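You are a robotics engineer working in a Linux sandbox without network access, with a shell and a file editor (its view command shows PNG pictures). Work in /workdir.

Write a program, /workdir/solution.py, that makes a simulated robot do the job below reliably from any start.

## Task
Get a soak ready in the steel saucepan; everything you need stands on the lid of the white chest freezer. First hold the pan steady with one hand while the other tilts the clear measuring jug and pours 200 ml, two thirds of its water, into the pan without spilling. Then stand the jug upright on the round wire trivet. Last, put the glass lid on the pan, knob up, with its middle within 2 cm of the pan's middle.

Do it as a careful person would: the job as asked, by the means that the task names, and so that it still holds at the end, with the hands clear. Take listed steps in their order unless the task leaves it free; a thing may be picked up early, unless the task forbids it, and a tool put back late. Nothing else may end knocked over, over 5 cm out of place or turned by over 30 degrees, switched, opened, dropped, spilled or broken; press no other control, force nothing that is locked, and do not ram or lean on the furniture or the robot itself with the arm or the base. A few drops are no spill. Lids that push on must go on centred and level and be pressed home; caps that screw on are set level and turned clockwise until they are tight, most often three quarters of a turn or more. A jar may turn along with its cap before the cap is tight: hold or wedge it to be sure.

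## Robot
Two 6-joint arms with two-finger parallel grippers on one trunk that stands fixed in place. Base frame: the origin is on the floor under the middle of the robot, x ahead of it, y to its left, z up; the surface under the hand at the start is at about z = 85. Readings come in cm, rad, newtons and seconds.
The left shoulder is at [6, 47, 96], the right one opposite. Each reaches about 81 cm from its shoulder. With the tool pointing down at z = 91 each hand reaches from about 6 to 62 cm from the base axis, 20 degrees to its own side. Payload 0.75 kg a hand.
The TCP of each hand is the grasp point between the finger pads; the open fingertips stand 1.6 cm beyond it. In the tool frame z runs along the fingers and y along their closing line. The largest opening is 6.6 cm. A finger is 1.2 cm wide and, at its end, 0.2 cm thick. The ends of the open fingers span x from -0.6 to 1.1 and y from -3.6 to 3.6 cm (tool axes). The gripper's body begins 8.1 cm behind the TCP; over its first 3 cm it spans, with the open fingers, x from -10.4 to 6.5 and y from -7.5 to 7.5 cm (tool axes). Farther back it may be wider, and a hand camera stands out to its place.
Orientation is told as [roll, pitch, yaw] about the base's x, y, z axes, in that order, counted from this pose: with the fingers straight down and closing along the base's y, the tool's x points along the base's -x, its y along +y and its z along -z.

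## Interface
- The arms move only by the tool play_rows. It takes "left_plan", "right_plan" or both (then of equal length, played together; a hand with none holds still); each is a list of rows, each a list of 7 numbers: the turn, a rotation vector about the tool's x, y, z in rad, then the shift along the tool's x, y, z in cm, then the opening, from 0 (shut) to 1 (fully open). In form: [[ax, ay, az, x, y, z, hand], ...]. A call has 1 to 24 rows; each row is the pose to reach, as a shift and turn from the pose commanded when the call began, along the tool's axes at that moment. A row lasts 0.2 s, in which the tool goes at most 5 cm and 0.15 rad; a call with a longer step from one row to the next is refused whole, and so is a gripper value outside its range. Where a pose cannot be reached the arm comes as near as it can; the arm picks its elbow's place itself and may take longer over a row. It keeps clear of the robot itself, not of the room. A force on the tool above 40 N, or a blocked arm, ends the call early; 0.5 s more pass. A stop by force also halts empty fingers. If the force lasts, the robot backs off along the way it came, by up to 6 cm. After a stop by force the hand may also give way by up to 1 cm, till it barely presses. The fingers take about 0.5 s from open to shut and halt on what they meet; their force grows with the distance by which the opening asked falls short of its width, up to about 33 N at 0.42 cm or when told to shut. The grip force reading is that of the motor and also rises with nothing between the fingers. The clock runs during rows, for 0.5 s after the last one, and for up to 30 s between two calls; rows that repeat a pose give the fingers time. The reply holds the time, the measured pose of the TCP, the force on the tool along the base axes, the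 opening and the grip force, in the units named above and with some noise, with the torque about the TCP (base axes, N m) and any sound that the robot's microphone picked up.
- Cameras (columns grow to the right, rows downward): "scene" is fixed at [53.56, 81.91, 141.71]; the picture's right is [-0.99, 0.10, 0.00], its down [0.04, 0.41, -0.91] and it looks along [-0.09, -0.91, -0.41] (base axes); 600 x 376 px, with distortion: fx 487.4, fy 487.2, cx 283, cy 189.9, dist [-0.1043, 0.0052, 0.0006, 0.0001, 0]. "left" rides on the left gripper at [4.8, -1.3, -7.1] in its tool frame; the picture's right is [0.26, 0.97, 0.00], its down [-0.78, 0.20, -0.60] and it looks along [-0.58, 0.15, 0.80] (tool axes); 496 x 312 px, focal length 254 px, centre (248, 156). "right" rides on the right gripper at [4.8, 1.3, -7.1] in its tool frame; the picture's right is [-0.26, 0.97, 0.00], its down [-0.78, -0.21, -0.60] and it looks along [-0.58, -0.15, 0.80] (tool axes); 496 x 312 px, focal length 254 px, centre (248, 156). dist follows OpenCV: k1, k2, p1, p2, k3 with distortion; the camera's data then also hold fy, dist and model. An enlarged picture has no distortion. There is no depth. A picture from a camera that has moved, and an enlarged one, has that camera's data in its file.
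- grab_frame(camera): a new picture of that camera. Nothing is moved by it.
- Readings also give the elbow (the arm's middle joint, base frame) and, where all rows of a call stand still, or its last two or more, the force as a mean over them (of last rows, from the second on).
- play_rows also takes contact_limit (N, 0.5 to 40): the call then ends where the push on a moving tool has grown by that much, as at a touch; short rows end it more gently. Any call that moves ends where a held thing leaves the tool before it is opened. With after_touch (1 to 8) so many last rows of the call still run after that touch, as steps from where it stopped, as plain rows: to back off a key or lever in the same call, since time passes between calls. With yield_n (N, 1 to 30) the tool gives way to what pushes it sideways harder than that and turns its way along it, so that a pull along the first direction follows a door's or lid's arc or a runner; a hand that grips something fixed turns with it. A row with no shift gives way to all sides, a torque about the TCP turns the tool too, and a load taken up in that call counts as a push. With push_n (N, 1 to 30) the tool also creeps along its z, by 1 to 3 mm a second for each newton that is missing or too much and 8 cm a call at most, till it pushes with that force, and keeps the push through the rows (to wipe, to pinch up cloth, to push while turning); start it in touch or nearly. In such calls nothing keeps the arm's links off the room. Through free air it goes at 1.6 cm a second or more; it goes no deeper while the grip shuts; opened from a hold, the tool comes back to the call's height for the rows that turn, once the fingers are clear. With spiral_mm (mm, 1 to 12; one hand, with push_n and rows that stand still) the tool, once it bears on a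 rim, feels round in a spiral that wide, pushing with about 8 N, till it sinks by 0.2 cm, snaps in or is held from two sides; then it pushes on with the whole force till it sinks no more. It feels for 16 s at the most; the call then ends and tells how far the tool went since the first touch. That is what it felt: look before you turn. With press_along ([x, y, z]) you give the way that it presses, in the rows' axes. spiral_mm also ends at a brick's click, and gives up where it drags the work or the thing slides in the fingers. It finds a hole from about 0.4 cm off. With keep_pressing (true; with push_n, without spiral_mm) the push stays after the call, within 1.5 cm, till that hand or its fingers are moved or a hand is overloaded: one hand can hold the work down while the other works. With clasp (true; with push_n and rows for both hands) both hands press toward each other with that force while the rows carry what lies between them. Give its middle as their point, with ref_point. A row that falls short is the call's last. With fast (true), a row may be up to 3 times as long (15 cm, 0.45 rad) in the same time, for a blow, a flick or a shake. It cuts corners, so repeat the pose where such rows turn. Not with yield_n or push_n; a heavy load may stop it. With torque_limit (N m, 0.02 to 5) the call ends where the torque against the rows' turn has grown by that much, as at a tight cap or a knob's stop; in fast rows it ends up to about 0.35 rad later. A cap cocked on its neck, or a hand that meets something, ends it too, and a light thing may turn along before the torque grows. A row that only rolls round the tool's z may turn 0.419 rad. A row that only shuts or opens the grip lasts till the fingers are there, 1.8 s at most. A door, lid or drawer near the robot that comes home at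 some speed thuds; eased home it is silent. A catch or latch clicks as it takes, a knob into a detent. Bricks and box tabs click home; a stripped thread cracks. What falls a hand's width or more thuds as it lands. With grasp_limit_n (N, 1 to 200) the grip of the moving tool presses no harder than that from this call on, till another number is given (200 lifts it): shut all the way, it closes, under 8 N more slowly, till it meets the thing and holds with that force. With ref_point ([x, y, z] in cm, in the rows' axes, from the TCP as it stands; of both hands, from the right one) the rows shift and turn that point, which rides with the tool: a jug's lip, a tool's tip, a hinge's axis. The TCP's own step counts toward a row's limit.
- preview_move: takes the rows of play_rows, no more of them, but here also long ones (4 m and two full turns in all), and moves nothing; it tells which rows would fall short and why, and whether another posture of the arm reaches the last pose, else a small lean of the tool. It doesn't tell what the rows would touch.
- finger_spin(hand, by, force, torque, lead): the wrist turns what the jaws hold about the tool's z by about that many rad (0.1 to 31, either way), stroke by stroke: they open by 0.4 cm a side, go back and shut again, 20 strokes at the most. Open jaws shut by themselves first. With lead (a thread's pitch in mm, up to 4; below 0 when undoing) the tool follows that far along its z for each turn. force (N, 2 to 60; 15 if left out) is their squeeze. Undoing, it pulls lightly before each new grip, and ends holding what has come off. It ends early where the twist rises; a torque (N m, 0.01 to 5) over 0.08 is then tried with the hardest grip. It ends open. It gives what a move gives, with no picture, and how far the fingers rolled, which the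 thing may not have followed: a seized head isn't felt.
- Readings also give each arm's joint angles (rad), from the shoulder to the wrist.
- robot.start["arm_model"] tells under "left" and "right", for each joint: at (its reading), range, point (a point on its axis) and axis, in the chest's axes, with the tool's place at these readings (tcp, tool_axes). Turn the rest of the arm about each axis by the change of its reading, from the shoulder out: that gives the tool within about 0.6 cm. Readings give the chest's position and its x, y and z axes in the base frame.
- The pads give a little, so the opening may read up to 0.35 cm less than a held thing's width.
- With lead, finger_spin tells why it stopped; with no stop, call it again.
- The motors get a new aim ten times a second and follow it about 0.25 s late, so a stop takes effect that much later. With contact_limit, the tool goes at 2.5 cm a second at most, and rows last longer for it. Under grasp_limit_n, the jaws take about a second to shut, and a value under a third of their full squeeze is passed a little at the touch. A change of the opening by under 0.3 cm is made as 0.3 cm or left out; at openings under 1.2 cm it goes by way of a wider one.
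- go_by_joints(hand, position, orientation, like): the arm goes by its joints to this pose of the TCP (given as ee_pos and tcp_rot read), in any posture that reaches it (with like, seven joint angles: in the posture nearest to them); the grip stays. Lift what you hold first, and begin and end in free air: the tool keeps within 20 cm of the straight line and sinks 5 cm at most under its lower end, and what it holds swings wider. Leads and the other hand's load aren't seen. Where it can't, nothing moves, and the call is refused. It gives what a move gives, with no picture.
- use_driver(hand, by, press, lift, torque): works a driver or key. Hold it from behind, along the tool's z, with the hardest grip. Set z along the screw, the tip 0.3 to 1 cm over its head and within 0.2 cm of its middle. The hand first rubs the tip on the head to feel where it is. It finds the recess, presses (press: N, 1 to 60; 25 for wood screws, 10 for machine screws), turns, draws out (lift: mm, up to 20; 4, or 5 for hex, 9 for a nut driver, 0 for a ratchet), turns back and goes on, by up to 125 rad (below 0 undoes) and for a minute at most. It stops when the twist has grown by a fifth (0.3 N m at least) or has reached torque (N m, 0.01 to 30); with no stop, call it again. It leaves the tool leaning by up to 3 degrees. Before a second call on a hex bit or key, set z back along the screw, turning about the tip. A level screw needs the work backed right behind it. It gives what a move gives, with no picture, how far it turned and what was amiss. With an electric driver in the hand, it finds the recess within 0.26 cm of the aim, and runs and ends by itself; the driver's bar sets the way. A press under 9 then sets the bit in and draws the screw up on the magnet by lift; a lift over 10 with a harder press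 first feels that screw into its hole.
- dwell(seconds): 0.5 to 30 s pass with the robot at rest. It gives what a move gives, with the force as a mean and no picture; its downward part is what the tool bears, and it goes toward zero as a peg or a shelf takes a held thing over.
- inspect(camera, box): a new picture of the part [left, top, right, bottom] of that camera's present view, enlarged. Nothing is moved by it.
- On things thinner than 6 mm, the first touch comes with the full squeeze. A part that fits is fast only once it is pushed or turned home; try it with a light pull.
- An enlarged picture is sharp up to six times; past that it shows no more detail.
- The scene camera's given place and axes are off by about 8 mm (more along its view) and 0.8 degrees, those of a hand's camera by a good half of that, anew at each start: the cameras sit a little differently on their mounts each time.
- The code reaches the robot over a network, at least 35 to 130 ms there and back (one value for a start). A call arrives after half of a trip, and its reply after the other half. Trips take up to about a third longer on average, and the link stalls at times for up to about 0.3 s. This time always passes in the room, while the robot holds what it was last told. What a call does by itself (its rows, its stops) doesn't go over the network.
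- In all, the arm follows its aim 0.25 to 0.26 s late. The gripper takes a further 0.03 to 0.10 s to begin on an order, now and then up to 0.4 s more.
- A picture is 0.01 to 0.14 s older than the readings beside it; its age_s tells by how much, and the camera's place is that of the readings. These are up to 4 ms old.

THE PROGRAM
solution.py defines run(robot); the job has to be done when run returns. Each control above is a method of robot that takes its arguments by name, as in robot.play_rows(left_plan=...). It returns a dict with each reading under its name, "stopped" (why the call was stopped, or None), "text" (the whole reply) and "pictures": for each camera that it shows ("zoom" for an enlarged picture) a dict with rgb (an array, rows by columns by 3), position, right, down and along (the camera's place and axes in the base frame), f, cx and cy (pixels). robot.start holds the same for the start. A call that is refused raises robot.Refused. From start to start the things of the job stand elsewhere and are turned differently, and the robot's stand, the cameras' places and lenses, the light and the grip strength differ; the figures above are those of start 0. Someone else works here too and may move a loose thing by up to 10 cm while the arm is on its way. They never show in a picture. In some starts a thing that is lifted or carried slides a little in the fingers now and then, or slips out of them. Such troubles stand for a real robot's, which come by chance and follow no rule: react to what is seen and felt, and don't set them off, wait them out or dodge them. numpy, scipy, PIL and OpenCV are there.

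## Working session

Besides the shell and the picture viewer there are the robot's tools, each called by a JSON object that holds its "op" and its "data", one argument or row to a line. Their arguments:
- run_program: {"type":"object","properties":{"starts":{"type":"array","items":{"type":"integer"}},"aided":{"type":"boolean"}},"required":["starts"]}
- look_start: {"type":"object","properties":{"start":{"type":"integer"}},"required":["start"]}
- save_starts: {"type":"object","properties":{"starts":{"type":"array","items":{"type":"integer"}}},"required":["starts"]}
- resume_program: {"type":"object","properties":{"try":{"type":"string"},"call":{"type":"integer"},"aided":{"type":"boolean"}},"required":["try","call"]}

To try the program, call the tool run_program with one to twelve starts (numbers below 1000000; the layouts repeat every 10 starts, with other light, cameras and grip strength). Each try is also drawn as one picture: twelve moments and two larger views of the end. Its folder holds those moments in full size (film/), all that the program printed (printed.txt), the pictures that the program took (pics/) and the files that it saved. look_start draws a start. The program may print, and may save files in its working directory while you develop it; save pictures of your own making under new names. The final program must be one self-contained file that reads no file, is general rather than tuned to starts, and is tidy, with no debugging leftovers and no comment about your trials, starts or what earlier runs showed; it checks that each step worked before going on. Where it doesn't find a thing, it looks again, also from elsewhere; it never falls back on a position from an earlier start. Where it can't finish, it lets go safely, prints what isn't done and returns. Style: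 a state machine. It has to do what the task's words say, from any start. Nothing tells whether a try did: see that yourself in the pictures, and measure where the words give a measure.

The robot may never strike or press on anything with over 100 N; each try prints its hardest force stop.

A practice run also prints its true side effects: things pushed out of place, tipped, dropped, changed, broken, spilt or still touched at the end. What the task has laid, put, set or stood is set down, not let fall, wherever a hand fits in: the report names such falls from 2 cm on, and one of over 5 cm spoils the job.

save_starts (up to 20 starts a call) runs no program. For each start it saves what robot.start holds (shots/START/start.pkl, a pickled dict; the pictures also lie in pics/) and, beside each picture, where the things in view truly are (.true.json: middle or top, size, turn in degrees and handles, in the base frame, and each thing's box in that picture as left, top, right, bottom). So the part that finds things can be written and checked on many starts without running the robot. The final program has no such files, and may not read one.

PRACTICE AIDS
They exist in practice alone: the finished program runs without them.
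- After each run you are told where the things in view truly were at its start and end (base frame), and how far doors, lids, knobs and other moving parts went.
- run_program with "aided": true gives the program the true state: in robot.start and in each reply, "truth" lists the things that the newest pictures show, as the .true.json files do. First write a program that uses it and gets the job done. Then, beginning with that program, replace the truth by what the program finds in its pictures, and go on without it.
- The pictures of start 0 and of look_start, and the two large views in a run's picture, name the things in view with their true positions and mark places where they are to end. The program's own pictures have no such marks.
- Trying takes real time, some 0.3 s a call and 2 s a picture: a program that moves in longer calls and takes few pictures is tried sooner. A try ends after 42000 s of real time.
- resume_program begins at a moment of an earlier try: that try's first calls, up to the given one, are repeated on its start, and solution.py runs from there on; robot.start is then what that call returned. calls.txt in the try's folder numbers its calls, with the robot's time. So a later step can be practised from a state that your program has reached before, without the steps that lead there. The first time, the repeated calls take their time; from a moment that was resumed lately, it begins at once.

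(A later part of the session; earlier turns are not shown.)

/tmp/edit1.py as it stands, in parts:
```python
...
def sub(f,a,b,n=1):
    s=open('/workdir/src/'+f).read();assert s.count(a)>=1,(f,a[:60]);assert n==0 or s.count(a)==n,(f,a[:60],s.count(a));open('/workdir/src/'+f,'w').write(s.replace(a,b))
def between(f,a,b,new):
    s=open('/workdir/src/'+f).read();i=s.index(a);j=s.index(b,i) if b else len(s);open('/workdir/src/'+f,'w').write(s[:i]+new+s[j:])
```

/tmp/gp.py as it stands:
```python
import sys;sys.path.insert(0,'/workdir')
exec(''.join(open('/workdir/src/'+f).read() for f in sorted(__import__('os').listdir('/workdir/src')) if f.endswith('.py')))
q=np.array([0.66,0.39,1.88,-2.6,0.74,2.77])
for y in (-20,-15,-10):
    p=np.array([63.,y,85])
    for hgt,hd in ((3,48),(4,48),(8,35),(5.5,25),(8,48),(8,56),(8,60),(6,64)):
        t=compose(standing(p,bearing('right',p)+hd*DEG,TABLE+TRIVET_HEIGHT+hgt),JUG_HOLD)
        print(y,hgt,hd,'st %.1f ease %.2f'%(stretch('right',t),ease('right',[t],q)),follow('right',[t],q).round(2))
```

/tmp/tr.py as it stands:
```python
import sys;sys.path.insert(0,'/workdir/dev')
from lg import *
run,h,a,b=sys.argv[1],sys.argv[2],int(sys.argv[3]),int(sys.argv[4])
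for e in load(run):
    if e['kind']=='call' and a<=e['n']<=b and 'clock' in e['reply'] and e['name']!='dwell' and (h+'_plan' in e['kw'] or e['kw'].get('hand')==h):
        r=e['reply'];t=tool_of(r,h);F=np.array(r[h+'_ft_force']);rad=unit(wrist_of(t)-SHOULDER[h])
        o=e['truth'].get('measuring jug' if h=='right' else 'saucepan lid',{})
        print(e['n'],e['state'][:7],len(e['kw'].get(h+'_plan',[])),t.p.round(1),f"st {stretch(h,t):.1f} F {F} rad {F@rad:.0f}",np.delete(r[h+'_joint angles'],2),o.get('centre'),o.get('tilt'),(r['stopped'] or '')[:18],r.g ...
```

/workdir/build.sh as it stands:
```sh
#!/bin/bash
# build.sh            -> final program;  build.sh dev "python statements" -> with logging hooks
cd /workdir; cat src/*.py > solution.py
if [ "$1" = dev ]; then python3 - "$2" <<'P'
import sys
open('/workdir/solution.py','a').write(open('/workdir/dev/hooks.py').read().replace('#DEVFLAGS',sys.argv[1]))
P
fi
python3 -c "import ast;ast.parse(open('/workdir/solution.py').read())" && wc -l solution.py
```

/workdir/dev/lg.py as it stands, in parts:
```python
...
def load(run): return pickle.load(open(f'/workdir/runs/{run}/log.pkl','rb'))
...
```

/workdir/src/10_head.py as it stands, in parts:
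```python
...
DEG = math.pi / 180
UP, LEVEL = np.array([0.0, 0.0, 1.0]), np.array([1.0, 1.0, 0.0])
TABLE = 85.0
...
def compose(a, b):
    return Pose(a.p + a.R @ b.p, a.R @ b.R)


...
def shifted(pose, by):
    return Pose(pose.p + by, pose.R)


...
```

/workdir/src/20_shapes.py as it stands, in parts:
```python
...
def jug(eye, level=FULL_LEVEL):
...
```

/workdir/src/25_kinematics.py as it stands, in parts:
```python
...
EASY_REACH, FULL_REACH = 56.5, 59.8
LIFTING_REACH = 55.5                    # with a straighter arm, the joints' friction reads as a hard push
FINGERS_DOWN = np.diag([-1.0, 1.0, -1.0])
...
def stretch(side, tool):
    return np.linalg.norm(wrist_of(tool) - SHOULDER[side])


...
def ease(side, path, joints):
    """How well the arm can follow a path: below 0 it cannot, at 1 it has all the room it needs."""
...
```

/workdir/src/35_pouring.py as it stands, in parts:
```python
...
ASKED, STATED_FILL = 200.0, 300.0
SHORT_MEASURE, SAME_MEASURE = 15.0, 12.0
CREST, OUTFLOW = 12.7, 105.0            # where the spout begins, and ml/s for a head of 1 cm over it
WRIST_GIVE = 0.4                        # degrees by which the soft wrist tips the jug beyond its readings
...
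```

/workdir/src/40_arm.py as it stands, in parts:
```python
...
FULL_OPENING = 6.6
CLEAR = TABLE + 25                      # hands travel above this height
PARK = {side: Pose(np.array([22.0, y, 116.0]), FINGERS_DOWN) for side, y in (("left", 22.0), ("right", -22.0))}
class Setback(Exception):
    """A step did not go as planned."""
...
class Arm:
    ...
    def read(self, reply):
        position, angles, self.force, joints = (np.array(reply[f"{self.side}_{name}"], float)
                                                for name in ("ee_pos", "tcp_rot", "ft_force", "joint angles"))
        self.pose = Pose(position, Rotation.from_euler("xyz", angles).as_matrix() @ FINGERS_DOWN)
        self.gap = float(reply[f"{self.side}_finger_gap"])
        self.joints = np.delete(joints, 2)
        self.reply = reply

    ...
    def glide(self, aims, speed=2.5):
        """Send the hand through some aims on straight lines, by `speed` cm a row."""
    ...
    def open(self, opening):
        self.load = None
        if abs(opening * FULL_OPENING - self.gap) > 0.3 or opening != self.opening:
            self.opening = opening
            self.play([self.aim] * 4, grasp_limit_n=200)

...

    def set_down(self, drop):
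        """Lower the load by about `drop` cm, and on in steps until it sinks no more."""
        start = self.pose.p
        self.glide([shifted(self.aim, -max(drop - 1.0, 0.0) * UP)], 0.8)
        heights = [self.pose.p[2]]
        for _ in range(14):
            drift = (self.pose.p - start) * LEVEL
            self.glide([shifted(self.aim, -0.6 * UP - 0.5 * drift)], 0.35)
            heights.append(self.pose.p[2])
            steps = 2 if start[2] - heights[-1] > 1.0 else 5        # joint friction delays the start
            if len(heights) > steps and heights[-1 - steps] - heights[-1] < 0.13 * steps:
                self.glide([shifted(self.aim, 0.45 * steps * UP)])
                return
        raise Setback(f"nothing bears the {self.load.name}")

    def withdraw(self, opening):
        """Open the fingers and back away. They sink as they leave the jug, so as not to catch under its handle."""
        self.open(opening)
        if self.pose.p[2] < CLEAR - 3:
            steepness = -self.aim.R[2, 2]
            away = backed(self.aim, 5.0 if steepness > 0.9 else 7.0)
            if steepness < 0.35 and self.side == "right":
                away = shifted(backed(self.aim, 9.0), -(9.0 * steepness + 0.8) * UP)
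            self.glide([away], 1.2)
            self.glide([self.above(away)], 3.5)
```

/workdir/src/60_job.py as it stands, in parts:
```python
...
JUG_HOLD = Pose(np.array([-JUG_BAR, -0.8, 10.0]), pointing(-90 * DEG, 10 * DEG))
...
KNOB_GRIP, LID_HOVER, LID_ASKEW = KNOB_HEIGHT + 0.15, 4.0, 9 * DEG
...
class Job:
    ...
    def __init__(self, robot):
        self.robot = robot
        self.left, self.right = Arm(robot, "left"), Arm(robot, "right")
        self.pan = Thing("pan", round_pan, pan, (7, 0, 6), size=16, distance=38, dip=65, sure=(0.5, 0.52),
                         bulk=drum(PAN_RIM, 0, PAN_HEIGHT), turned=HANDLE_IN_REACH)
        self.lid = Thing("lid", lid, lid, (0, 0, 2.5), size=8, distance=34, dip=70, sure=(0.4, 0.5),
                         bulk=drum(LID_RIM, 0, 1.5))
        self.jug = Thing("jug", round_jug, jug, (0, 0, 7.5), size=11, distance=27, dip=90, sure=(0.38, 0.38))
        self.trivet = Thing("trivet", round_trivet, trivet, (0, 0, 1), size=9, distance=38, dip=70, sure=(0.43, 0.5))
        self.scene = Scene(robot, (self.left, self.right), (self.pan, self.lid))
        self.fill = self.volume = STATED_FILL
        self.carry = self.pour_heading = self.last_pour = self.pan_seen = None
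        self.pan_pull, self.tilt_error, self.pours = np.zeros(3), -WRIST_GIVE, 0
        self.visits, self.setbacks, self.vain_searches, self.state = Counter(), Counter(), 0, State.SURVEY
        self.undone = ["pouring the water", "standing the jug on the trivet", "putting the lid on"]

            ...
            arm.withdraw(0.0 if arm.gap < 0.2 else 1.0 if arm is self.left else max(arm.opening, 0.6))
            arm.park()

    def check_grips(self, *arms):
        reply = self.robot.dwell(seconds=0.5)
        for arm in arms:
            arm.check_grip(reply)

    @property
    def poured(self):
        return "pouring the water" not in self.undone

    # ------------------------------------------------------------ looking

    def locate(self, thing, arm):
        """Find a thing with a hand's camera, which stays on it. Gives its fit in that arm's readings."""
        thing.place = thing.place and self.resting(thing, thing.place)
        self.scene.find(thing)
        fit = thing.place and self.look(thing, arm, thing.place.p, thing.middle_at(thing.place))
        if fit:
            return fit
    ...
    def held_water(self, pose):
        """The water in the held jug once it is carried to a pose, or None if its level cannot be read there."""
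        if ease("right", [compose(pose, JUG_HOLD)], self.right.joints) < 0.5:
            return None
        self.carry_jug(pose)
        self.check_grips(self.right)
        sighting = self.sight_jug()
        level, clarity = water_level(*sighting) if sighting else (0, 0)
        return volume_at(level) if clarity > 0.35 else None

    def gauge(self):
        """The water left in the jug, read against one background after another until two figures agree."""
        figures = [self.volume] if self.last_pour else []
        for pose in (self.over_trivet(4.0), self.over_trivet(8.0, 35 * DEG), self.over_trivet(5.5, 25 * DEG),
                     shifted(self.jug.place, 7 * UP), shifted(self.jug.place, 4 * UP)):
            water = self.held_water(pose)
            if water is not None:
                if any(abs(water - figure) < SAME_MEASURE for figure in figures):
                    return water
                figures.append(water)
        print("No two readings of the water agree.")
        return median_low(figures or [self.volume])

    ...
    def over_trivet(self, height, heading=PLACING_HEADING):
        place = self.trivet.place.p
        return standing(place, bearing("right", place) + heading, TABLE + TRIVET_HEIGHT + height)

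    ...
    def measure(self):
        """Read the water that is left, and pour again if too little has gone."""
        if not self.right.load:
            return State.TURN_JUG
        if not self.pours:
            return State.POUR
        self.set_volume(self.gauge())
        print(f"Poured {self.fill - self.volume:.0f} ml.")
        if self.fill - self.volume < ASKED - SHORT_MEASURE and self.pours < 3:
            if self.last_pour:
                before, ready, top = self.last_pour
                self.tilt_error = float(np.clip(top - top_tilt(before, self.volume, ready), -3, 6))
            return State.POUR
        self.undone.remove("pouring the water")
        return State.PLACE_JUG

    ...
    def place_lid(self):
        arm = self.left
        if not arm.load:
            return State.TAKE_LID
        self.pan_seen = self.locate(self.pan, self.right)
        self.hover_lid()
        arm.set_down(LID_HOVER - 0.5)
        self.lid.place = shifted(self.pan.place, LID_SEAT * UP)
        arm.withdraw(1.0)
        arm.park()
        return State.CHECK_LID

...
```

```bash
cd /workdir; cp -r src /tmp/src_v5; cat > /tmp/e.py <<'E'
exec(open('/tmp/edit1.py').read())
between('40_arm.py','    def set_down(self, drop):','    def withdraw(','''    def set_down(self, drop, push=3.5):
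        """Lower the load by about `drop` cm, and on in steps until it is held up and pushes back by `push` N."""
        start, drags = self.pose.p, [SINKING_DRAG]
        self.glide([shifted(self.aim, -max(drop - 1.0, 0.0) * UP)], 0.8)
        for _ in range(14):
            height, drift = self.pose.p[2], (self.pose.p - start) * LEVEL
            self.glide([shifted(self.aim, -0.6 * UP - 0.5 * drift)], 0.35)
            under_way = start[2] - self.pose.p[2] > 1.0             # the joints stick at first
            if height - self.pose.p[2] > 0.35:
                drags.append(self.force[2])
            elif self.force[2] > np.median(drags) + (push if under_way else 10.0):
                self.glide([shifted(self.aim, 0.9 * UP)])
                return
        raise Setback(f"nothing bears the {self.load.name}")

''')
sub('40_arm.py','CLEAR = TABLE + 25 ','SINKING_DRAG = 3.0                      # N that the joints\' friction reads as while a load is lowered\nCLEAR = TABLE + 25 ')
sub('60_job.py','arm.set_down(LID_HOVER - 0.5)','arm.set_down(LID_HOVER - 0.5, push=6.0)')
sub('60_job.py','''        if ease("right", [compose(pose, JUG_HOLD)], self.right.joints) < 0.5:
            return None
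''','''        tool = compose(pose, JUG_HOLD)
        if stretch("right", tool) > CARRYING_REACH or ease("right", [tool], self.right.joints) < 0.5:
            return None
''')
sub('60_job.py','''        for pose in (self.over_trivet(4.0), self.over_trivet(8.0, 35 * DEG), self.over_trivet(5.5, 25 * DEG),
                     shifted(self.jug.place, 7 * UP), shifted(self.jug.place, 4 * UP)):
''','''        poses = (self.over_trivet(4.0), self.over_trivet(8.0, 56 * DEG), self.over_trivet(6.0, 40 * DEG),
                 shifted(self.jug.place, 7 * UP), shifted(self.jug.place, 4 * UP))
        for pose in poses[self.setbacks[self.state]:]:
''')
sub('25_kinematics.py',"LIFTING_REACH = 55.5                    # with a straighter arm, the joints' friction reads as a hard push","LIFTING_REACH, CARRYING_REACH = 55.5, 51.0      # for lid and jug; beyond, the joints' friction reads as a hard push")
E
python3 /tmp/e.py; sed -i 's/((3,48).*):/((4,48),(8,56),(6,40)):/' /tmp/gp.py; python3 /tmp/gp.py; grep -n "force" dev/mock.py | head; ./build.sh; python3 dev/mock.py 2>&1 | tail -25
```

```text
-20 4 48 st 43.7 ease 1.00 [[ 0.57  0.44  1.72 -1.85  0.89  2.19]]
-20 8 56 st 43.8 ease 1.00 [[ 0.5   0.35  1.72 -1.92  0.69  2.14]]
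-20 6 40 st 45.5 ease 1.00 [[ 0.63  0.44  1.64 -1.67  1.04  2.06]]
-15 4 48 st 46.0 ease 1.00 [[ 0.63  0.5   1.61 -1.81  0.87  2.14]]
-15 8 56 st 46.0 ease 1.00 [[ 0.57  0.41  1.61 -1.87  0.68  2.08]]
-15 6 40 st 47.7 ease 1.00 [[ 0.69  0.51  1.52 -1.64  1.03  2.01]]
-10 4 48 st 48.5 ease 1.00 [[ 0.69  0.58  1.48 -1.77  0.85  2.06]]
-10 8 56 st 48.5 ease 1.00 [[ 0.63  0.49  1.48 -1.81  0.66  2.  ]]
-10 6 40 st 50.2 ease 1.00 [[ 0.75  0.59  1.38 -1.61  1.02  1.94]]
18:            r.update({h+'_ee_pos':s.pose[h].p,h+'_tcp_rot':base.to_rpy(s.pose[h].R),h+'_ft_force':[0,0,s.F[h]],h+'_finger_gap':s.gap[h],h+'_elbow':SHOULDER[h]+30*UP,h+'_joint angles':np.insert(s.q[h],2,0)})
1593 solution.py
Poured 196 ml.
The lid is 0.0 cm from the pan's middle and leans by 0 degrees.
The jug on the trivet holds 104 of its 300 ml.
Done.
5 t 193 vol 104 jug [-0.  -0.   1.6] lid [ 0.  -0.   8.6] worst [56.66  0.3   0.35] {'TURN_JUG': 4}
Poured 196 ml.
The lid is 0.0 cm from the pan's middle and leans by 0 degrees.
The jug on the trivet holds 104 of its 300 ml.
Done.
6 t 119 vol 104 jug [-0.   0.   1.6] lid [0.  0.  8.6] worst [56.5   0.27  0.33] {}
Poured 196 ml.
The lid is 0.0 cm from the pan's middle and leans by 0 degrees.
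The jug on the trivet holds 104 of its 300 ml.
Done.
7 t 139 vol 104 jug [ 0.  -0.   1.6] lid [ 0.  -0.   8.6] worst [56.55  0.3   0.45] {'TURN_JUG': 2}
Poured 196 ml.
The lid is 0.0 cm from the pan's middle and leans by 0 degrees.
The jug on the trivet holds 104 of its 300 ml.
Done.
8 t 160 vol 104 jug [-0.  -0.   1.6] lid [ 0.  -0.   8.6] worst [56.5   0.3   0.42] {'TURN_JUG': 3}
Poured 196 ml.
The lid is 0.0 cm from the pan's middle and leans by 0 degrees.
The jug on the trivet holds 104 of its 300 ml.
Done.
9 t 139 vol 104 jug [ 0.  -0.   1.6] lid [0.  0.  8.6] worst [56.5   0.3   0.34] {'TURN_JUG': 2}
```

```bash
cd /workdir; ./build.sh dev "DEV.update(pour=False, gauge=1)"
```

```text
1766 solution.py
```

{"op": "run_program", "data": {
  "starts": [404,424,418,420],
  "aided": true
}}

```text
start 404: the program ran to its end; ended at 165 s after 151 calls; force stops 0; side effects: none; picture: runs/032_start404/film.png
truly, at the start (base frame, cm): saucepan middle [38.7, 12.2, 89.9], turned 180.0 degrees; measuring jug middle [35.1, -8.9, 92.2], turned -99.0 degrees; wire trivet top [63.0, -10.0, 86.5], turned 145.0 degrees; saucepan lid middle [67.9, 15.4, 87.9], turned -180.0 degrees; chest freezer lid middle [53.8, 10.0, 82.2], turned to -0.0 degrees (shut 0.0, open 80.0)
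truly, at the end (base frame, cm): saucepan middle [38.7, 12.3, 89.9], turned -178.0 degrees; measuring jug middle [62.6, -10.1, 93.7], turned -97.0 degrees; wire trivet top [63.0, -10.0, 86.5], turned 145.0 degrees; saucepan lid middle [47.0, 12.7, 96.6], turned 165.0 degrees
truly, parts that move: chest freezer lid turns from 0 (shut) to 80 (open) degrees: -0 at the start, -0 to -0 on the way, -0 at the end
water 23; water 0; water None; water -3; water 7; No two readings of the water agree.
Poured 0 ml.
The lid is 0.7 cm from the pan's middle and leans by 2 degrees.
The jug on the trivet holds 301 of its 299 ml.
Done.
survey@3/0.0 turn_jug@13/1.7 hold_pan@16/6.2 take_jug@30/24.4 pour@48/45.6 measure@62/62.7 place_jug@74/76.8 check_jug@92/98.4 take_lid@100/107.5 place_lid@120/129.3 check_lid@147/162.3 finish@148/162.3 164.4

start 424: the program ran to its end; ended at 167 s after 160 calls; force stops 0; side effects: none; picture: runs/032_start424/film.png
truly, at the start (base frame, cm): saucepan middle [38.7, 12.3, 89.9], turned -180.0 degrees; measuring jug middle [35.1, -8.8, 92.2], turned -99.0 degrees; wire trivet top [63.0, -10.0, 86.5], turned 145.0 degrees; saucepan lid middle [67.9, 15.4, 87.9], turned -180.0 degrees; chest freezer lid middle [53.8, 10.0, 82.2], turned to -0.0 degrees (shut 0.0, open 80.0)
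truly, at the end (base frame, cm): saucepan middle [38.7, 12.3, 89.9], turned -178.0 degrees; measuring jug middle [63.5, -11.4, 93.7], turned -98.0 degrees; wire trivet top [63.0, -10.0, 86.5], turned 145.0 degrees; saucepan lid middle [47.0, 12.7, 96.6], turned 160.0 degrees
truly, parts that move: chest freezer lid turns from 0 (shut) to 80 (open) degrees: -0 at the start, -0 to -0 on the way, -0 at the end
water 0; water -3; water None; water 0; water 3; No two readings of the water agree.
Poured 0 ml.
The lid is 0.5 cm from the pan's middle and leans by 2 degrees.
The jug on the trivet holds 298 of its 298 ml.
Done.
survey@3/0.0 turn_jug@13/1.6 hold_pan@16/6.2 take_jug@31/24.8 pour@51/47.2 measure@65/63.8 place_jug@77/77.7 check_jug@96/100.5 take_lid@104/109.5 place_lid@126/132.9 check_lid@156/164.7 finish@157/164.7 166.8

start 418: the program ran to its end; ended at 216 s after 205 calls; force stops 0; side effects: none; picture: runs/032_start418/film.png
truly, at the start (base frame, cm): saucepan middle [38.7, 12.3, 89.9], turned -180.0 degrees; measuring jug middle [37.4, -13.0, 92.2], turned 168.0 degrees; wire trivet top [63.0, -10.0, 86.5], turned 145.0 degrees; saucepan lid middle [69.0, 27.0, 87.9], turned 75.0 degrees; chest freezer lid middle [53.8, 10.0, 82.2], turned to -0.0 degrees (shut 0.0, open 80.0)
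truly, at the end (base frame, cm): saucepan middle [38.8, 12.3, 89.9], turned -178.0 degrees; measuring jug middle [62.6, -10.1, 93.7], turned -98.0 degrees; saucepan lid middle [47.1, 12.7, 96.6], turned 30.0 degrees
truly, parts that move: chest freezer lid turns from 0 (shut) to 80 (open) degrees: -0 at the start, -0 to -0 on the way, -0 at the end
water 0; water -2; water 3; water 7; water 5; No two readings of the water agree.
Poured 0 ml.
TAKE_LID: the lid is no longer where it was
The lid is 0.7 cm from the pan's middle and leans by 2 degrees.
The jug on the trivet holds 298 of its 299 ml.
Done.
survey@3/0.0 turn_jug@13/1.2 turn_jug@32/24.1 turn_jug@50/46.2 hold_pan@54/49.5 take_jug@67/66.2 pour@83/84.5 measure@97/100.4 place_jug@112/115.3 check_jug@127/132.8 take_lid@134/141.0 take_lid@157/165.5 place_lid@175/182.4 check_lid@201/213.8 finish@202/213.8 215.8

start 420: the program ran to its end; ended at 183 s after 156 calls; force stops 0; side effects: none; picture: runs/032_start420/film.png
truly, at the start (base frame, cm): saucepan middle [38.7, 12.3, 89.9], turned -180.0 degrees; measuring jug middle [39.6, -18.0, 92.2], turned -107.0 degrees; wire trivet top [63.0, -10.0, 86.5], turned 145.0 degrees; saucepan lid middle [72.1, 14.0, 87.9], turned -13.0 degrees; chest freezer lid middle [53.8, 10.0, 82.2], turned to -0.0 degrees (shut 0.0, open 80.0); wire trivet middle [63.0, -10.0, 85.7], turned -180.0 degrees
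truly, at the end (base frame, cm): saucepan middle [38.2, 13.0, 89.9], turned -179.0 degrees; measuring jug middle [62.8, -11.6, 93.7], turned -99.0 degrees; saucepan lid middle [46.4, 13.2, 96.6], turned -36.0 degrees
truly, parts that move: chest freezer lid turns from 0 (shut) to 80 (open) degrees: -0 at the start, -0 to -0 on the way, -0 at the end
water 5; water 5; water 2; water 0; water 8; No two readings of the water agree.
Poured 0 ml.
The lid is 0.4 cm from the pan's middle and leans by 0 degrees.
The jug on the trivet holds 296 of its 298 ml.
Done.
survey@3/0.0 turn_jug@13/1.7 hold_pan@16/7.0 take_jug@32/27.8 pour@48/48.4 measure@62/68.8 place_jug@77/86.2 check_jug@94/109.7 take_lid@102/119.6 place_lid@127/148.6 check_lid@152/180.7 finish@153/180.7 182.8
```

```bash
cd /workdir; python3 /tmp/sd.py jug '032*'; python3 /tmp/sd.py lid '032*'; python3 /tmp/tr.py 032_start404 right 60 80 | cut -c1-170
```

```text
032_start404 79 st 48.3
   dz  0.00 -0.07  0.67  0.58  0.49  0.57  0.14  0.06  0.17  0.01
   Fz  -6.9   1.9   1.7   1.8   2.0   2.8   4.0   5.5   8.4   2.9
   z   96.0  96.2  95.5  94.9  94.5  93.9  93.8  93.9  93.9  94.0
   ti   1.0   1.0   1.0   1.0   1.0   1.0   2.0   2.0   4.0   4.0
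032_start418 116 st 49.1
   dz  0.00  1.33  0.54  0.61  0.42  0.02  0.06  0.06
   Fz  -1.5   2.0   1.7   1.2   3.0   4.6   6.9   3.2
   z   96.7  95.3  94.8  94.2  93.8  93.8  93.8  93.8
   ti   0.0   0.0   0.0   0.0   0.0   1.0   1.0   2.0
032_start420 82 st 47.7
   dz  0.00  0.09  0.62  0.55  0.62  0.57  0.24  0.24  0.10
   Fz  -7.6   2.1   1.7   1.7   1.0   2.6   3.3   5.8  -0.9
   z   96.3  96.4  95.8  95.2  94.6  94.1  93.9  93.9  94.0
   ti   4.0   3.0   3.0   3.0   3.0   2.0   2.0   3.0   4.0
032_start424 82 st 47.5
   dz  0.00  0.14 -0.06  0.16  0.79  0.42  0.60  0.28  0.14  0.10  0.01
   Fz -11.5  -3.0   1.0   2.4   2.0   1.5   2.2   2.4   5.5   7.9   1.7
   z   95.9  95.9  96.1  95.9  95.1  94.7  94.1  93.9  93.9  93.9  93.9
   ti   1.0   1.0   2.0   2.0   2.0   2.0   2.0   3.0   3.0   3.0   4.0
032_start404 131 st 41.3
   dz  0.00  0.62  0.28  0.15  0.52  0.62  0.53  0.55  0.34  0.21  0.18  0.14
   Fz  -8.8   0.8   2.3   3.7   4.5   4.5   4.1   4.5   6.0   6.9  10.9   1.5
   z  100.6 100.0  99.7  99.6  99.1  98.5  97.9  97.4  97.1  96.9  96.7  96.6
   ti   2.0   5.0   5.0   5.0   5.0   5.0   5.0   6.0   4.0   2.0   1.0   0.0
032_start418 185 st 42.7
   dz  0.00  1.22  0.20  0.03  0.55  0.48  0.46  0.37  0.30  0.17  0.07  0.01
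   Fz  -2.0   0.3   1.5   2.9   3.5   4.6   5.4   7.0   7.9  10.1  13.6   3.1
   z  100.3  99.1  98.9  98.9  98.4  97.9  97.4  97.1  96.8  96.6  96.6  96.6
   ti   4.0   5.0   5.0   6.0   6.0   6.0   6.0   4.0   2.0   1.0   0.0   0.0
032_start420 140 st 40.4
   dz  0.00  1.77  0.73  0.41  0.33  0.54 -0.02  0.03
   Fz  -3.8   3.1   3.3   3.1   4.4   6.3   9.5   2.6
   z  100.5  98.7  97.9  97.5  97.2  96.6  96.6  96.6
   ti   5.0   6.0   5.0   6.0   4.0   0.0   0.0   0.0
032_start424 141 st 42.9
   dz  0.00  0.81  0.49  0.29  0.28  0.60  0.45  0.32  0.27  0.21  0.07
   Fz -11.4   2.1   3.1   4.3   4.9   5.2   5.1   6.2   8.3  10.4  -0.6
   z  100.7  99.7  99.2  98.9  98.6  98.1  97.6  97.3  97.0  96.8  96.7
   ti   1.0   4.0   4.0   5.0   5.0   5.0   5.0   5.0   3.0   2.0   1.0
60 POUR 1 [ 52.   -4.  109.7] st 50.6 F [-10.3 -16.2  -5.7] rad -20 [ 0.99  0.48  1.36 -1.68  0.85  1.11] [51.1, -1.3, 101.8] 51  
61 POUR 4 [ 52.   -3.9 109.8] st 50.6 F [ -8.2 -11.8  -5. ] rad -15 [ 0.99  0.48  1.36 -1.68  0.85  1.12] [51.1, -1.3, 101.9] 50  
62 POUR 10 [ 56.  -16.2 100.3] st 41.4 F [ 9.8 10.1 -6.2] rad 12 [ 0.7   0.36  1.83 -2.26  0.58  2.57] [54.0, -9.0, 97.7] 2  
63 MEASURE 6 [ 62.1 -18.9 101. ] st 49.2 F [-14.7 -15.5  -3.1] rad -21 [ 0.71  0.58  1.44 -1.71  0.88  2.16] [63.3, -11.4, 98.4] 1  
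66 MEASURE 3 [ 63.6 -15.7 104.7] st 51.2 F [-11.4  -8.4  -8.5] rad -16 [ 0.71  0.59  1.32 -1.71  0.76  2.  ] [63.8, -8.2, 101.6] 4  
69 MEASURE 18 [ 33.3 -14.4 103.4] st 39.4 F [  5.8  15.7 -10. ] rad 13 [ 1.36  0.26  1.92 -1.45  1.51  2.33] [34.9, -6.9, 100.6] 3  
72 MEASURE 3 [ 33.3 -16.3 100.4] st 36.9 F [-0.9  3.9  1.7] rad 4 [ 1.34  0.26  2.03 -1.45  1.46  2.49] [34.9, -8.6, 98.1] 2  
76 PLACE_J 18 [ 61.1 -17.9  98. ] st 48.3 F [-16.7 -13.9  -1.6] rad -22 [ 0.73  0.61  1.49 -1.79  0.89  2.29] [62.0, -10.3, 95.5] 1  
78 PLACE_J 2 [ 61.6 -17.8  98.6] st 48.7 F [-12.   -7.7  -3.7] rad -14 [ 0.72  0.62  1.47 -1.77  0.87  2.25] [62.5, -10.2, 96.0] 1  
79 PLACE_J 1 [ 61.6 -17.8  98.5] st 48.7 F [-5.4 -5.9 -6.9] rad -9 [ 0.72  0.62  1.47 -1.77  0.87  2.25] [62.5, -10.2, 96.0] 1  
```

```bash
cd /workdir; ./build.sh; awk 'length>120{print FILENAME": "FNR": "length}' solution.py; python3 -m pyflakes solution.py 2>&1 | head; grep -n -i "debug\|trial\|start [0-9]\|truth\|open(\"\|pickle\|TODO" solution.py; cat src/20_shapes.py
```

```text
1593 solution.py
python3.13: No module named pyflakes
# ---------------------------------------------------------------- the things' outlines
# Each thing has its origin under the middle of its round body. The jug's x axis runs to
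# its spout and the pan's to its handle. An outline is a list of strokes as seen from `eye`.

EDGE, DARK, WATER = range(3)            # any edge; dark inside; water inside
Stroke = namedtuple("Stroke", "points kind weight")

JUG_HEIGHT, JUG_FLOOR, JUG_BAR = 14.45, 0.35, 9.55
LIP = np.array([7.1, 0.0, JUG_HEIGHT])
FULL_LEVEL = 4.2
PAN_RIM, PAN_HEIGHT = 8.86, 9.25
LID_RIM, KNOB_HEIGHT, LID_SEAT = 9.0, 5.12, 8.6
TRIVET_RIM, TRIVET_HEIGHT = 11.5, 1.5


def circle(radius, z, angles):
    return np.stack([radius * np.cos(angles), radius * np.sin(angles), z + 0 * angles], -1)


def around(count):
    return np.linspace(0, 2 * math.pi, count + 1)


def drum(radius, low, high):
    return np.concatenate([circle(radius, z, around(16)) for z in (low, high)])


def near_side(eye, radius, count):
    """Angles of the part of an upright round wall that faces the eye."""
    half = math.acos(min(1.0, radius / max(math.hypot(eye[0], eye[1]), 1e-6)))
    return heading_of(eye) + np.linspace(-half, half, count + 1)


def flanks(eye, low, high, count, kind=EDGE):
    """The two side lines of a cone between (radius, z) low and high."""
    slope = (high[0] - low[0]) / (high[1] - low[1])
    cosine = (low[0] + slope * (eye[2] - low[1])) / max(math.hypot(eye[0], eye[1]), 1e-6)
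    if abs(cosine) > 0.95:
        return []
    radius, z = np.linspace(low, high, count + 1).T
    return [Stroke(circle(radius, z, heading_of(eye) + side * math.acos(cosine) + 0 * z)[::side], kind, 1.0)
            for side in (1, -1)]


def bar_sides(eye, middle, wide, thick):
    """The two side lines of a bar of oval section that lies in the plane y = 0."""
    along = unit(np.gradient(middle, axis=0))
    across, face = np.array([0.0, 1.0, 0.0]), np.cross(along, [0.0, 1.0, 0.0])
    out = unit(np.cross(along, middle - eye))
    a, b = wide * out[:, 1], thick * np.sum(out * face, -1)
    offset = ((wide * a)[:, None] * across + (thick * b)[:, None] * face) / np.hypot(a, b)[:, None]
    return [Stroke(middle + side * offset, EDGE, 1.0) for side in (1, -1)]


def jug_radius(z):
    return 4.98 + 0.0705 * z


def water_radius(level):
    return jug_radius(level) - 0.18


def volume_at(level):
    low, high = water_radius(JUG_FLOOR), water_radius(level)
    return math.pi * (level - JUG_FLOOR) * (low * low + low * high + high * high) / 3


def level_of(volume):
    levels = np.linspace(JUG_FLOOR, JUG_HEIGHT, 30)
    return float(np.interp(volume, volume_at(levels), levels))


def jug_body(eye):
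    front = near_side(eye, 5.0, 20) if eye[2] > 0 else around(40)
    return (flanks(eye, (jug_radius(0.5), 0.5), (jug_radius(12.8), 12.8), 20)
            + [Stroke(circle(4.87, 0.05, front), EDGE, 0.4), Stroke(circle(4.9, JUG_FLOOR, front), EDGE, 0.7)])


def jug_water(eye, level):
    if level is None or eye[2] < level + 2:
        return []
    surface = circle(water_radius(level), level, around(36))
    return [Stroke(surface, WATER, 1.0), Stroke(surface, EDGE, 0.5)]


def round_jug(eye, level=FULL_LEVEL):
    """What is the same from all sides of the standing jug."""
    return jug_body(eye) + jug_water(eye, level) + [Stroke(circle(5.94, JUG_HEIGHT, around(40)), EDGE, 0.7)]


def jug_handle(eye):
    arc = np.linspace(0, math.pi / 2, 6)
    x = np.r_[np.linspace(6.0, 7.8, 4)[:-1], 7.8 + 1.8 * np.sin(arc), np.linspace(9.6, 9.35, 13)[1:]]
    z = np.r_[[13.23] * 3, 11.43 + 1.8 * np.cos(arc), np.linspace(11.43, 3.6, 13)[1:]]
    return bar_sides(eye, np.stack([-x, 0 * x, z], -1), 1.16, 0.54)


def jug(eye, level=FULL_LEVEL):
    angles = around(64) - math.pi
    spout = 1.1 * np.sin(np.clip(1 - np.abs(angles) / 0.52, 0, 1) * math.pi / 2) ** 2
    marks = [Stroke(circle(jug_radius(z), z, np.linspace(1.17, 1.48 - 0.14 * (i % 2), 4 - i % 2)), EDGE, 0.7)
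             for i, z in enumerate([6.63, 8.07, 9.44, 10.8, 12.06])]
    rim = Stroke(circle(5.94 + spout, JUG_HEIGHT, angles), EDGE, 1.0)
    return jug_body(eye) + [rim] + jug_handle(eye) + marks + jug_water(eye, level)


def round_pan(eye):
    front = heading_of(eye)
    return [Stroke(circle(PAN_RIM, PAN_HEIGHT, front + np.linspace(1.1, 5.18, 37)), EDGE, 1.0),
            Stroke(circle(8.73, 9.15, front + np.linspace(-1.1, 1.1, 21)), EDGE, 1.0),
            Stroke(circle(8.39, 8.6, front + np.linspace(1.7, 4.58, 22)), DARK, 1.2),
            Stroke(circle(8.31, 0.0, near_side(eye, 8.31, 20)), EDGE, 0.7)] + flanks(eye, (8.49, 1.2), (8.49, 8.0), 8)


def pan(eye):
    knots = [10.0, 11.5, 13.5, 16.0, 19.0, 22.0, 24.5]
    x = np.linspace(knots[0], knots[-1], 21)
    z = np.interp(x, knots, [7.45, 7.98, 8.25, 8.1, 8.17, 8.56, 9.0])
    wide = np.interp(x, knots, [0.95, 0.82, 0.87, 1.0, 1.13, 1.26, 1.24])
    return round_pan(eye) + bar_sides(eye, np.stack([x, 0 * x, z], -1), wide, 0.6 * wide)


def lid_band(eye):
    """The lid's steel band, with the flange that shows under its far side."""
    front = heading_of(eye)
    return [Stroke(circle(LID_RIM, 0.98, around(48)), EDGE, 1.0),
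            Stroke(circle(8.2, 1.29, front + np.linspace(-1.9, 1.9, 27)), EDGE, 0.8),
            Stroke(circle(8.1, -0.05, front + np.linspace(2.04, 4.24, 17)), EDGE, 1.0)]


def knob(eye):
    sight = unit(eye - KNOB_HEIGHT * UP)
    side = unit(np.cross(UP, sight))
    angles = around(36)[:, None]
    squash = math.sqrt(max(abs(sight[2]), 0.05))
    out = unit(np.cos(angles) * squash * side + np.sin(angles) * np.cross(sight, side))
    head = KNOB_HEIGHT * UP + 1.4 * unit(out * LEVEL) + 0.65 * out
    stem = flanks(eye, (1.17, 3.05), (0.94, 3.75), 3, DARK) if sight[2] < 0.5 else []
    return stem + [Stroke(head, DARK, 1.0)]


def lid(eye):
    return knob(eye) + lid_band(eye)


def round_trivet(eye):
    return [Stroke(circle(TRIVET_RIM, 1.27, around(80)), EDGE, 1.0)]


def trivet(eye):
    ends = [(math.sqrt(TRIVET_RIM ** 2 - y ** 2) - 0.7, y) for y in np.arange(-9.0, 9.1, 3.0)]
    return round_trivet(eye) + [Stroke(np.linspace([-x, y, 1.37], [x, y, 1.37], 9), EDGE, 1.0) for x, y in ends]


def finger_edges(gap, back):
    """The inner and the outer edge of the finger on the +y side, `back` cm from its tip."""
    back = np.asarray(back, float)[:, None]
    return ([0.0, gap / 2, 1.56] + back * [-0.335, 0.086, -1],
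            [0.94, gap / 2 + 0.29, 1.56] + back * [0.214, 0.403, -1])


def fingers(gap):
    """The fingers as their own camera sees them, in the tool's frame."""
    inner, outer = finger_edges(gap, np.linspace(0, 4.2, 15))
    tip = np.linspace(outer[0] - [0, 0.29, 0], inner[0], 7)
    return [Stroke((edge * [1, side, 1])[::side], DARK, 1.0) for edge in (outer[::-1], tip, inner) for side in (1, -1)]


def finger_bodies(gap):
    """Convex bodies that cover the fingers, in the tool's frame."""
    blade = np.concatenate(finger_edges(gap, [0, 6.5]))
    root = np.array([[x, gap / 2 + y, z] for x in (-2.0, 2.0) for y in (0.6, 3.4) for z in (-3.3, -5.5)])
    return [body * [1, side, 1] for body in (blade, root) for side in (1, -1)]
```

```bash
cd /workdir; cat src/30_vision.py
```

```text
# ---------------------------------------------------------------- fitting outlines to pictures

Fit = namedtuple("Fit", "p R score seen")


def merit(fit):
    """A fit's score, with the hidden part of the outline counted as a poor match."""
    return fit.score * max(fit.seen, 0.25) + 0.22 * (1 - fit.seen)


class View:
    """A picture with its camera, and the edge fields that outlines are matched against."""

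    def __init__(self, picture):
        self.rgb = np.asarray(picture["rgb"], np.float32)
        self.size = self.rgb.shape[1::-1]
        self.eye = np.array(picture["position"], float)
        self.axes = np.array([picture["right"], picture["down"], picture["along"]], float)
        self.focal = np.array([picture["f"], picture.get("fy") or picture["f"]], float)
        self.centre = np.array([picture["cx"], picture["cy"]], float) - 0.5
        self.dist = picture.get("dist")
        self.clear = np.zeros(self.rgb.shape[:2], np.float32)
        self.clear[2:-2, 2:-2] = 1
        self.fields = {}

    def project(self, points):
        local = (points - self.eye) @ self.axes.T
        depth = np.maximum(local[..., 2:], 0.5)
        flat = local[..., :2] / depth
        if self.dist is not None:
            r2 = np.minimum(np.sum(flat ** 2, -1, keepdims=True), 1.0)
            flat = flat * (1 + self.dist[0] * r2 + self.dist[1] * r2 ** 2)
        return flat * self.focal + self.centre

    def scale(self, point):
        """Pixels per cm at a point."""
        return self.focal[0] / max((point - self.eye) @ self.axes[2], 3.0)

    def hide(self, points, margin):
        """Leave out the part of the picture that a convex body covers."""
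        hull = cv2.convexHull(np.clip(self.project(points), -4000, 4000).astype(np.int32))
        cv2.fillConvexPoly(self.clear, hull, 0)
        cv2.polylines(self.clear, [hull], True, 0, 2 * margin + 1)
        self.fields = {}

    def hide_arms(self, points):
        """Leave out what is black and lies round these points of the arms."""
        near = np.zeros(self.clear.shape, np.uint8)
        for point, pixel in zip(points, np.clip(self.project(points), -9000, 9000).astype(int).tolist()):
            cv2.circle(near, pixel, int(10 * self.scale(point)), 1, -1)
        bright = cv2.GaussianBlur(self.rgb.max(-1), (0, 0), 1.0)
        black = near * (bright < 0.36 * np.percentile(bright, 90))
        self.clear[cv2.dilate(cv2.morphologyEx(black, cv2.MORPH_CLOSE, np.ones((9, 9))), np.ones((7, 7))) > 0] = 0
        self.fields = {}

    def field(self, kind, blur):
        """Edge direction and strength as a 2-vector; for EDGE the angle is doubled."""
        if (kind, blur) not in self.fields:
            if blur:
                found = cv2.GaussianBlur(self.field(kind, 0), (0, 0), blur) * math.hypot(blur, 1.0)
            else:
                found = self._edges(kind) * self.clear[..., None]
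            self.fields[kind, blur] = found
        return self.fields[kind, blur]

    def _edges(self, kind):
        light = np.log(self.rgb + 25)
        if kind == WATER:
            image = cv2.GaussianBlur(light[..., 0] - light[..., 1:].mean(-1), (0, 0), 1.5)
        else:
            image = cv2.GaussianBlur(light.mean(-1), (0, 0), 0.7)
        gx, gy = cv2.Scharr(image, -1, 1, 0) / 32, cv2.Scharr(image, -1, 0, 1) / 32
        power = gx ** 2 + gy ** 2
        floor = {WATER: 0.004, DARK: 0.06}.get(kind, 0.004) ** 2 + 3 * np.median(power)
        norm = floor + cv2.GaussianBlur(power, (0, 0), 2.5)
        if kind in (WATER, DARK):
            return np.dstack([gx, gy]) * (np.sqrt(power) / norm)[..., None] * 0.3
        return np.dstack([gx ** 2 - gy ** 2, 2 * gx * gy]) / norm[..., None] * 0.3

    @staticmethod
    def pick(image, pixels):
        shape = pixels.shape[:-1]
        flat = pixels.reshape(-1, shape[-1], 2).astype(np.float32)
        parts = [cv2.remap(image, flat[i:i + 30000], None, cv2.INTER_LINEAR) for i in range(0, len(flat), 30000)]
        return np.concatenate(parts).reshape(shape + image.shape[2:])


class Outline:
    """Short pieces of a thing's strokes, matched against a view for many poses at once."""

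    def __init__(self, view, strokes, every=1):
        strokes = sorted(strokes, key=lambda s: s.kind)
        self.view = view
        self.ends = np.concatenate([np.stack([s.points[:-1], s.points[1:]]) for s in strokes], 1)[:, ::every]
        self.kind = np.concatenate([[s.kind] * (len(s.points) - 1) for s in strokes])[::every]
        self.weight = np.concatenate([[s.weight] * (len(s.points) - 1) for s in strokes])[::every]
        self.points = np.concatenate([self._bowed(s.points) for s in strokes])[::every]

    @staticmethod
    def _bowed(points):
        """The middles of a stroke's pieces, on the smooth curve through its points."""
        bend = np.zeros_like(points)
        bend[1:-1] = points[:-2] + points[2:] - 2 * points[1:-1]
        return (points[:-1] + points[1:]) / 2 - (bend[:-1] + bend[1:]) / 16

    def place(self, p, R):
        """World points, pixels and outward image normals."""
        world = self.points @ R.transpose(0, 2, 1) + p[:, None]
        pixels = self.view.project(world)
        ahead = self.view.project(world + (self.ends[1] - self.ends[0]) @ R.transpose(0, 2, 1) * 0.05)
        return world, pixels, unit(ahead - pixels)[..., ::-1] * [-1, 1]

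    def response(self, pixels, normals, blur):
        found = np.empty(pixels.shape[:-1], np.float32)
        for kind in np.unique(self.kind):
            part = self.kind == kind
            x, y = normals[..., part, 0], normals[..., part, 1]
            if kind == EDGE:
                x, y = x * x - y * y, 2 * x * y
            value = self.view.pick(self.view.field(kind, blur), pixels[..., part, :])
            found[..., part] = value[..., 0] * x + value[..., 1] * y
        return found

    def scores(self, p, R, blur):
        found = []
        for i in range(0, len(p), 2000):
            _, pixels, normals = self.place(p[i:i + 2000], R[i:i + 2000])
            found.append(np.minimum(self.response(pixels, normals, blur), 0.6) @ self.weight)
        return np.concatenate(found) / (0.6 * self.weight.sum())

    def seen(self, p, R):
        return self.view.pick(self.view.clear, self.place(p, R)[1]) @ self.weight / self.weight.sum()

    def refine(self, p, R, guess, spread, reaches):
        """Draw each pose onto the nearest edges, held loosely to its guess."""
        view, steps = self.view, np.linspace(-2, 2, 9)
        middle = self.points.mean(0)
        for reach in reaches:
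            world, pixels, normals = self.place(p, R)
            offsets = steps * reach
            found = self.response(pixels[:, None] + offsets[:, None, None] * normals[:, None], normals[:, None],
                                  1.0 if reach < 3 else 2.0)
            pull = np.maximum(found, 0) ** 3 * np.exp(-steps ** 2 / 3)[:, None]
            total = pull.sum(1)
            miss = np.sum(pull * offsets[:, None], 1) / (total + 1e-9)
            trust = self.weight * total / (total + 0.05) / (6 * reach ** 2)
            local = (world - view.eye) @ view.axes.T
            depth = np.maximum(local[..., 2:], 0.5)
            slope = np.concatenate([normals, -np.sum(normals * local[..., :2], -1, keepdims=True) / depth], -1)
            slope = slope @ view.axes * view.focal[0] / depth
            pivot = p + R @ middle
            rows = np.concatenate([slope, np.cross(world - pivot[:, None], slope)], -1)
            weighted = (rows * trust[..., None]).transpose(0, 2, 1)
            astray = np.concatenate([pivot - guess.p - guess.R @ middle, turn_of(R @ np.swapaxes(guess.R, -1, -2))], -1)
            step = np.linalg.solve(weighted @ rows + np.diag(spread ** -2.0),
                                   1.5 * weighted @ miss[..., None] - (astray / spread ** 2)[..., None])[..., 0]
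            R = turn(step[:, 3:]) @ R
            p = pivot + step[:, :3] - R @ middle
        return p, R


def spread_of(flat, height, tilt, heading):
    return np.array([flat, flat, height, tilt * DEG, tilt * DEG, heading * DEG]) + 1e-4


def eye_of(view, pose):
    return pose.R.T @ (view.eye - pose.p)


def polish(view, shape, pose, guess, spread, reaches=(2, 1.5, 1.2, 1, 1, 1)):
    outline = Outline(view, shape(eye_of(view, pose)))
    p, R = outline.refine(pose.p[None], pose.R[None], guess, spread, reaches)
    seen = float(outline.seen(p, R)[0])
    return Fit(p[0], R[0], float(outline.scores(p, R, 1.0)[0]) / max(seen, 0.25), seen)


def distinct(outline, p, R, scores, count, gap):
    """Indices of the best poses that differ in the picture by more than `gap` pixels."""
    order = np.argsort(-scores)[:40 * count]
    pixels = outline.place(p[order], R[order])[1][:, ::4]
    chosen, free = [], np.ones(len(order), bool)
    while free.any() and len(chosen) < count:
        best = int(np.argmax(free))
        chosen.append(order[best])
        free &= np.linalg.norm(pixels - pixels[best], axis=-1).mean(1) > gap
    return np.array(chosen)


def fit_near(view, shape, guess, spread, tries=9000):
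    """The pose of a thing that lies within about twice `spread` of the guess."""
    strokes = shape(eye_of(view, guess))
    coarse, fine = Outline(view, strokes, 2), Outline(view, strokes)
    middle = fine.points.mean(0)
    offsets = np.random.default_rng(0).normal(size=(tries, 6)) * spread
    offsets[0] = 0
    R = turn(offsets[:, 3:]) @ guess.R
    p = guess.p + guess.R @ middle + offsets[:, :3] - R @ middle
    blur = 5.0 if view.scale(guess.p + guess.R @ middle) * spread[0] > 14 else 3.0
    best = distinct(coarse, p, R, coarse.scores(p, R, blur), 40, blur)
    p, R = fine.refine(p[best], R[best], guess, spread, (blur, blur, blur, 3, 3, 2.5, 2, 2, 1.5, 1.5))
    astray = np.concatenate([p + R @ middle - guess.p - guess.R @ middle, turn_of(R @ guess.R.T)], -1) / spread
    best = np.argmax(fine.scores(p, R, 1.0) - 0.003 * np.sum(astray ** 2, -1))
    return polish(view, shape, Pose(p[best], R[best]), guess, spread)


def find_round(view, shape, low, high, heights, spread, count=12):
    """Fits of a round thing that stands anywhere between two corners, the best first."""
    middle = standing((np.asarray(low) + high) / 2)
    blur = 3.0
    step = max(0.35, 1.2 * blur / view.scale(middle.p))
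    x, y, z = np.meshgrid(np.arange(low[0], high[0], step), np.arange(low[1], high[1], step), heights)
    p = np.stack([x.ravel(), y.ravel(), z.ravel()], -1)
    facing = np.arctan2(view.eye[1] - p[:, 1], view.eye[0] - p[:, 0]) - heading_of(view.eye - middle.p)
    R = turn(facing[:, None] * UP)
    coarse = Outline(view, shape(eye_of(view, middle)), 2)
    fits = []
    for i in distinct(coarse, p, R, coarse.scores(p, R, blur), count, 2 * blur):
        start = Pose(p[i], R[i])
        guess = standing(p[i], facing[i], np.mean(heights))
        fits.append(polish(view, shape, start, guess, spread, (4, 4, 3, 3, 2, 2, 1.5, 1.2, 1, 1)))
    return sorted(fits, key=lambda fit: -fit.score * max(fit.seen, 0.25) ** 0.5)


def fit_turned(view, shape, body, guess, spread, headings):
    """Fits of a thing whose round body has been found, for each likely way it is turned, the best first."""
    lean = levelling(body.R).T
    scores = []
    for heading in headings:
        pose = Pose(body.p, lean @ rot_z(heading))
        scores.append(Outline(view, shape(eye_of(view, pose))).scores(pose.p[None], pose.R[None], 2.0)[0])
    scores = np.array(scores)
    peaks = np.flatnonzero((scores >= np.roll(scores, 1)) & (scores >= np.roll(scores, -1)))
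    loose = np.r_[spread[:5], 10 * DEG]
    return sorted((polish(view, shape, Pose(body.p, lean @ rot_z(heading)), Pose(guess.p, rot_z(heading)), loose,
                          (3, 2.5, 2, 2, 1.5, 1.2, 1, 1))
                   for heading in headings[peaks[np.argsort(-scores[peaks])[:5]]]), key=merit, reverse=True)


def water_level(view, pose):
    """The height of the water on the axis of a jug that is about upright, and how clearly it shows."""
    levels = np.arange(0.6, 6.0, 0.02)
    scores = []
    for level in levels:
        outline = Outline(view, jug_water(UP * 100, level))
        p, R = (pose.p + level * (pose.R[:, 2] - UP))[None], np.eye(3)[None]
        scores.append(outline.scores(p, R, 1.5)[0] / max(outline.seen(p, R)[0], 0.5))
    best = int(np.argmax(scores))
    return levels[best], scores[best]
```

```bash
cd /workdir; cat > /tmp/e.py <<'E'
exec(open('/tmp/edit1.py').read())
sub('35_pouring.py','SHORT_MEASURE, SAME_MEASURE = 15.0, 12.0','SHORT_MEASURE, FAIR_MEASURE, SAME_MEASURE = 15.0, 20.0, 12.0')
sub('60_job.py','''    @property
    def poured(self):
        return "pouring the water" not in self.undone

''','')
sub('60_job.py','self.pan_pull, self.tilt_error, self.pours = np.zeros(3), -WRIST_GIVE, 0','self.pan_pull, self.tilt_error, self.pours, self.poured = np.zeros(3), -WRIST_GIVE, 0, False')
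sub('60_job.py','self.undone = ["pouring the water",','self.undone = ["pouring the right amount",')
sub('60_job.py','''        self.undone.remove("pouring the water")
''','''        self.poured = True
        if abs(self.fill - self.volume - ASKED) < FAIR_MEASURE:
            self.undone.remove("pouring the right amount")
''')
E
python3 /tmp/e.py; ./build.sh; grep -n "poured" solution.py; awk 'length>120{print FNR}' solution.py; python3 dev/mock.py 2>&1 | grep -c '^Done'; tail -5 solution.py; cp solution.py /tmp/sol_v6.py; cp -r src /tmp/src_v6; md5sum solution.py
```

```text
1591 solution.py
1131:        self.pan_pull, self.tilt_error, self.pours, self.poured = np.zeros(3), -WRIST_GIVE, 0, False
1361:            return State.TAKE_JUG if self.poured or self.left.load else State.HOLD_PAN
1395:        return State.PLACE_JUG if self.poured else State.MEASURE if self.pours else State.POUR
1444:        self.poured = True
10
        return State.END


def run(robot):
    Job(robot).run()
abc0010f991a92f433ff809ad1d43552  solution.py
```

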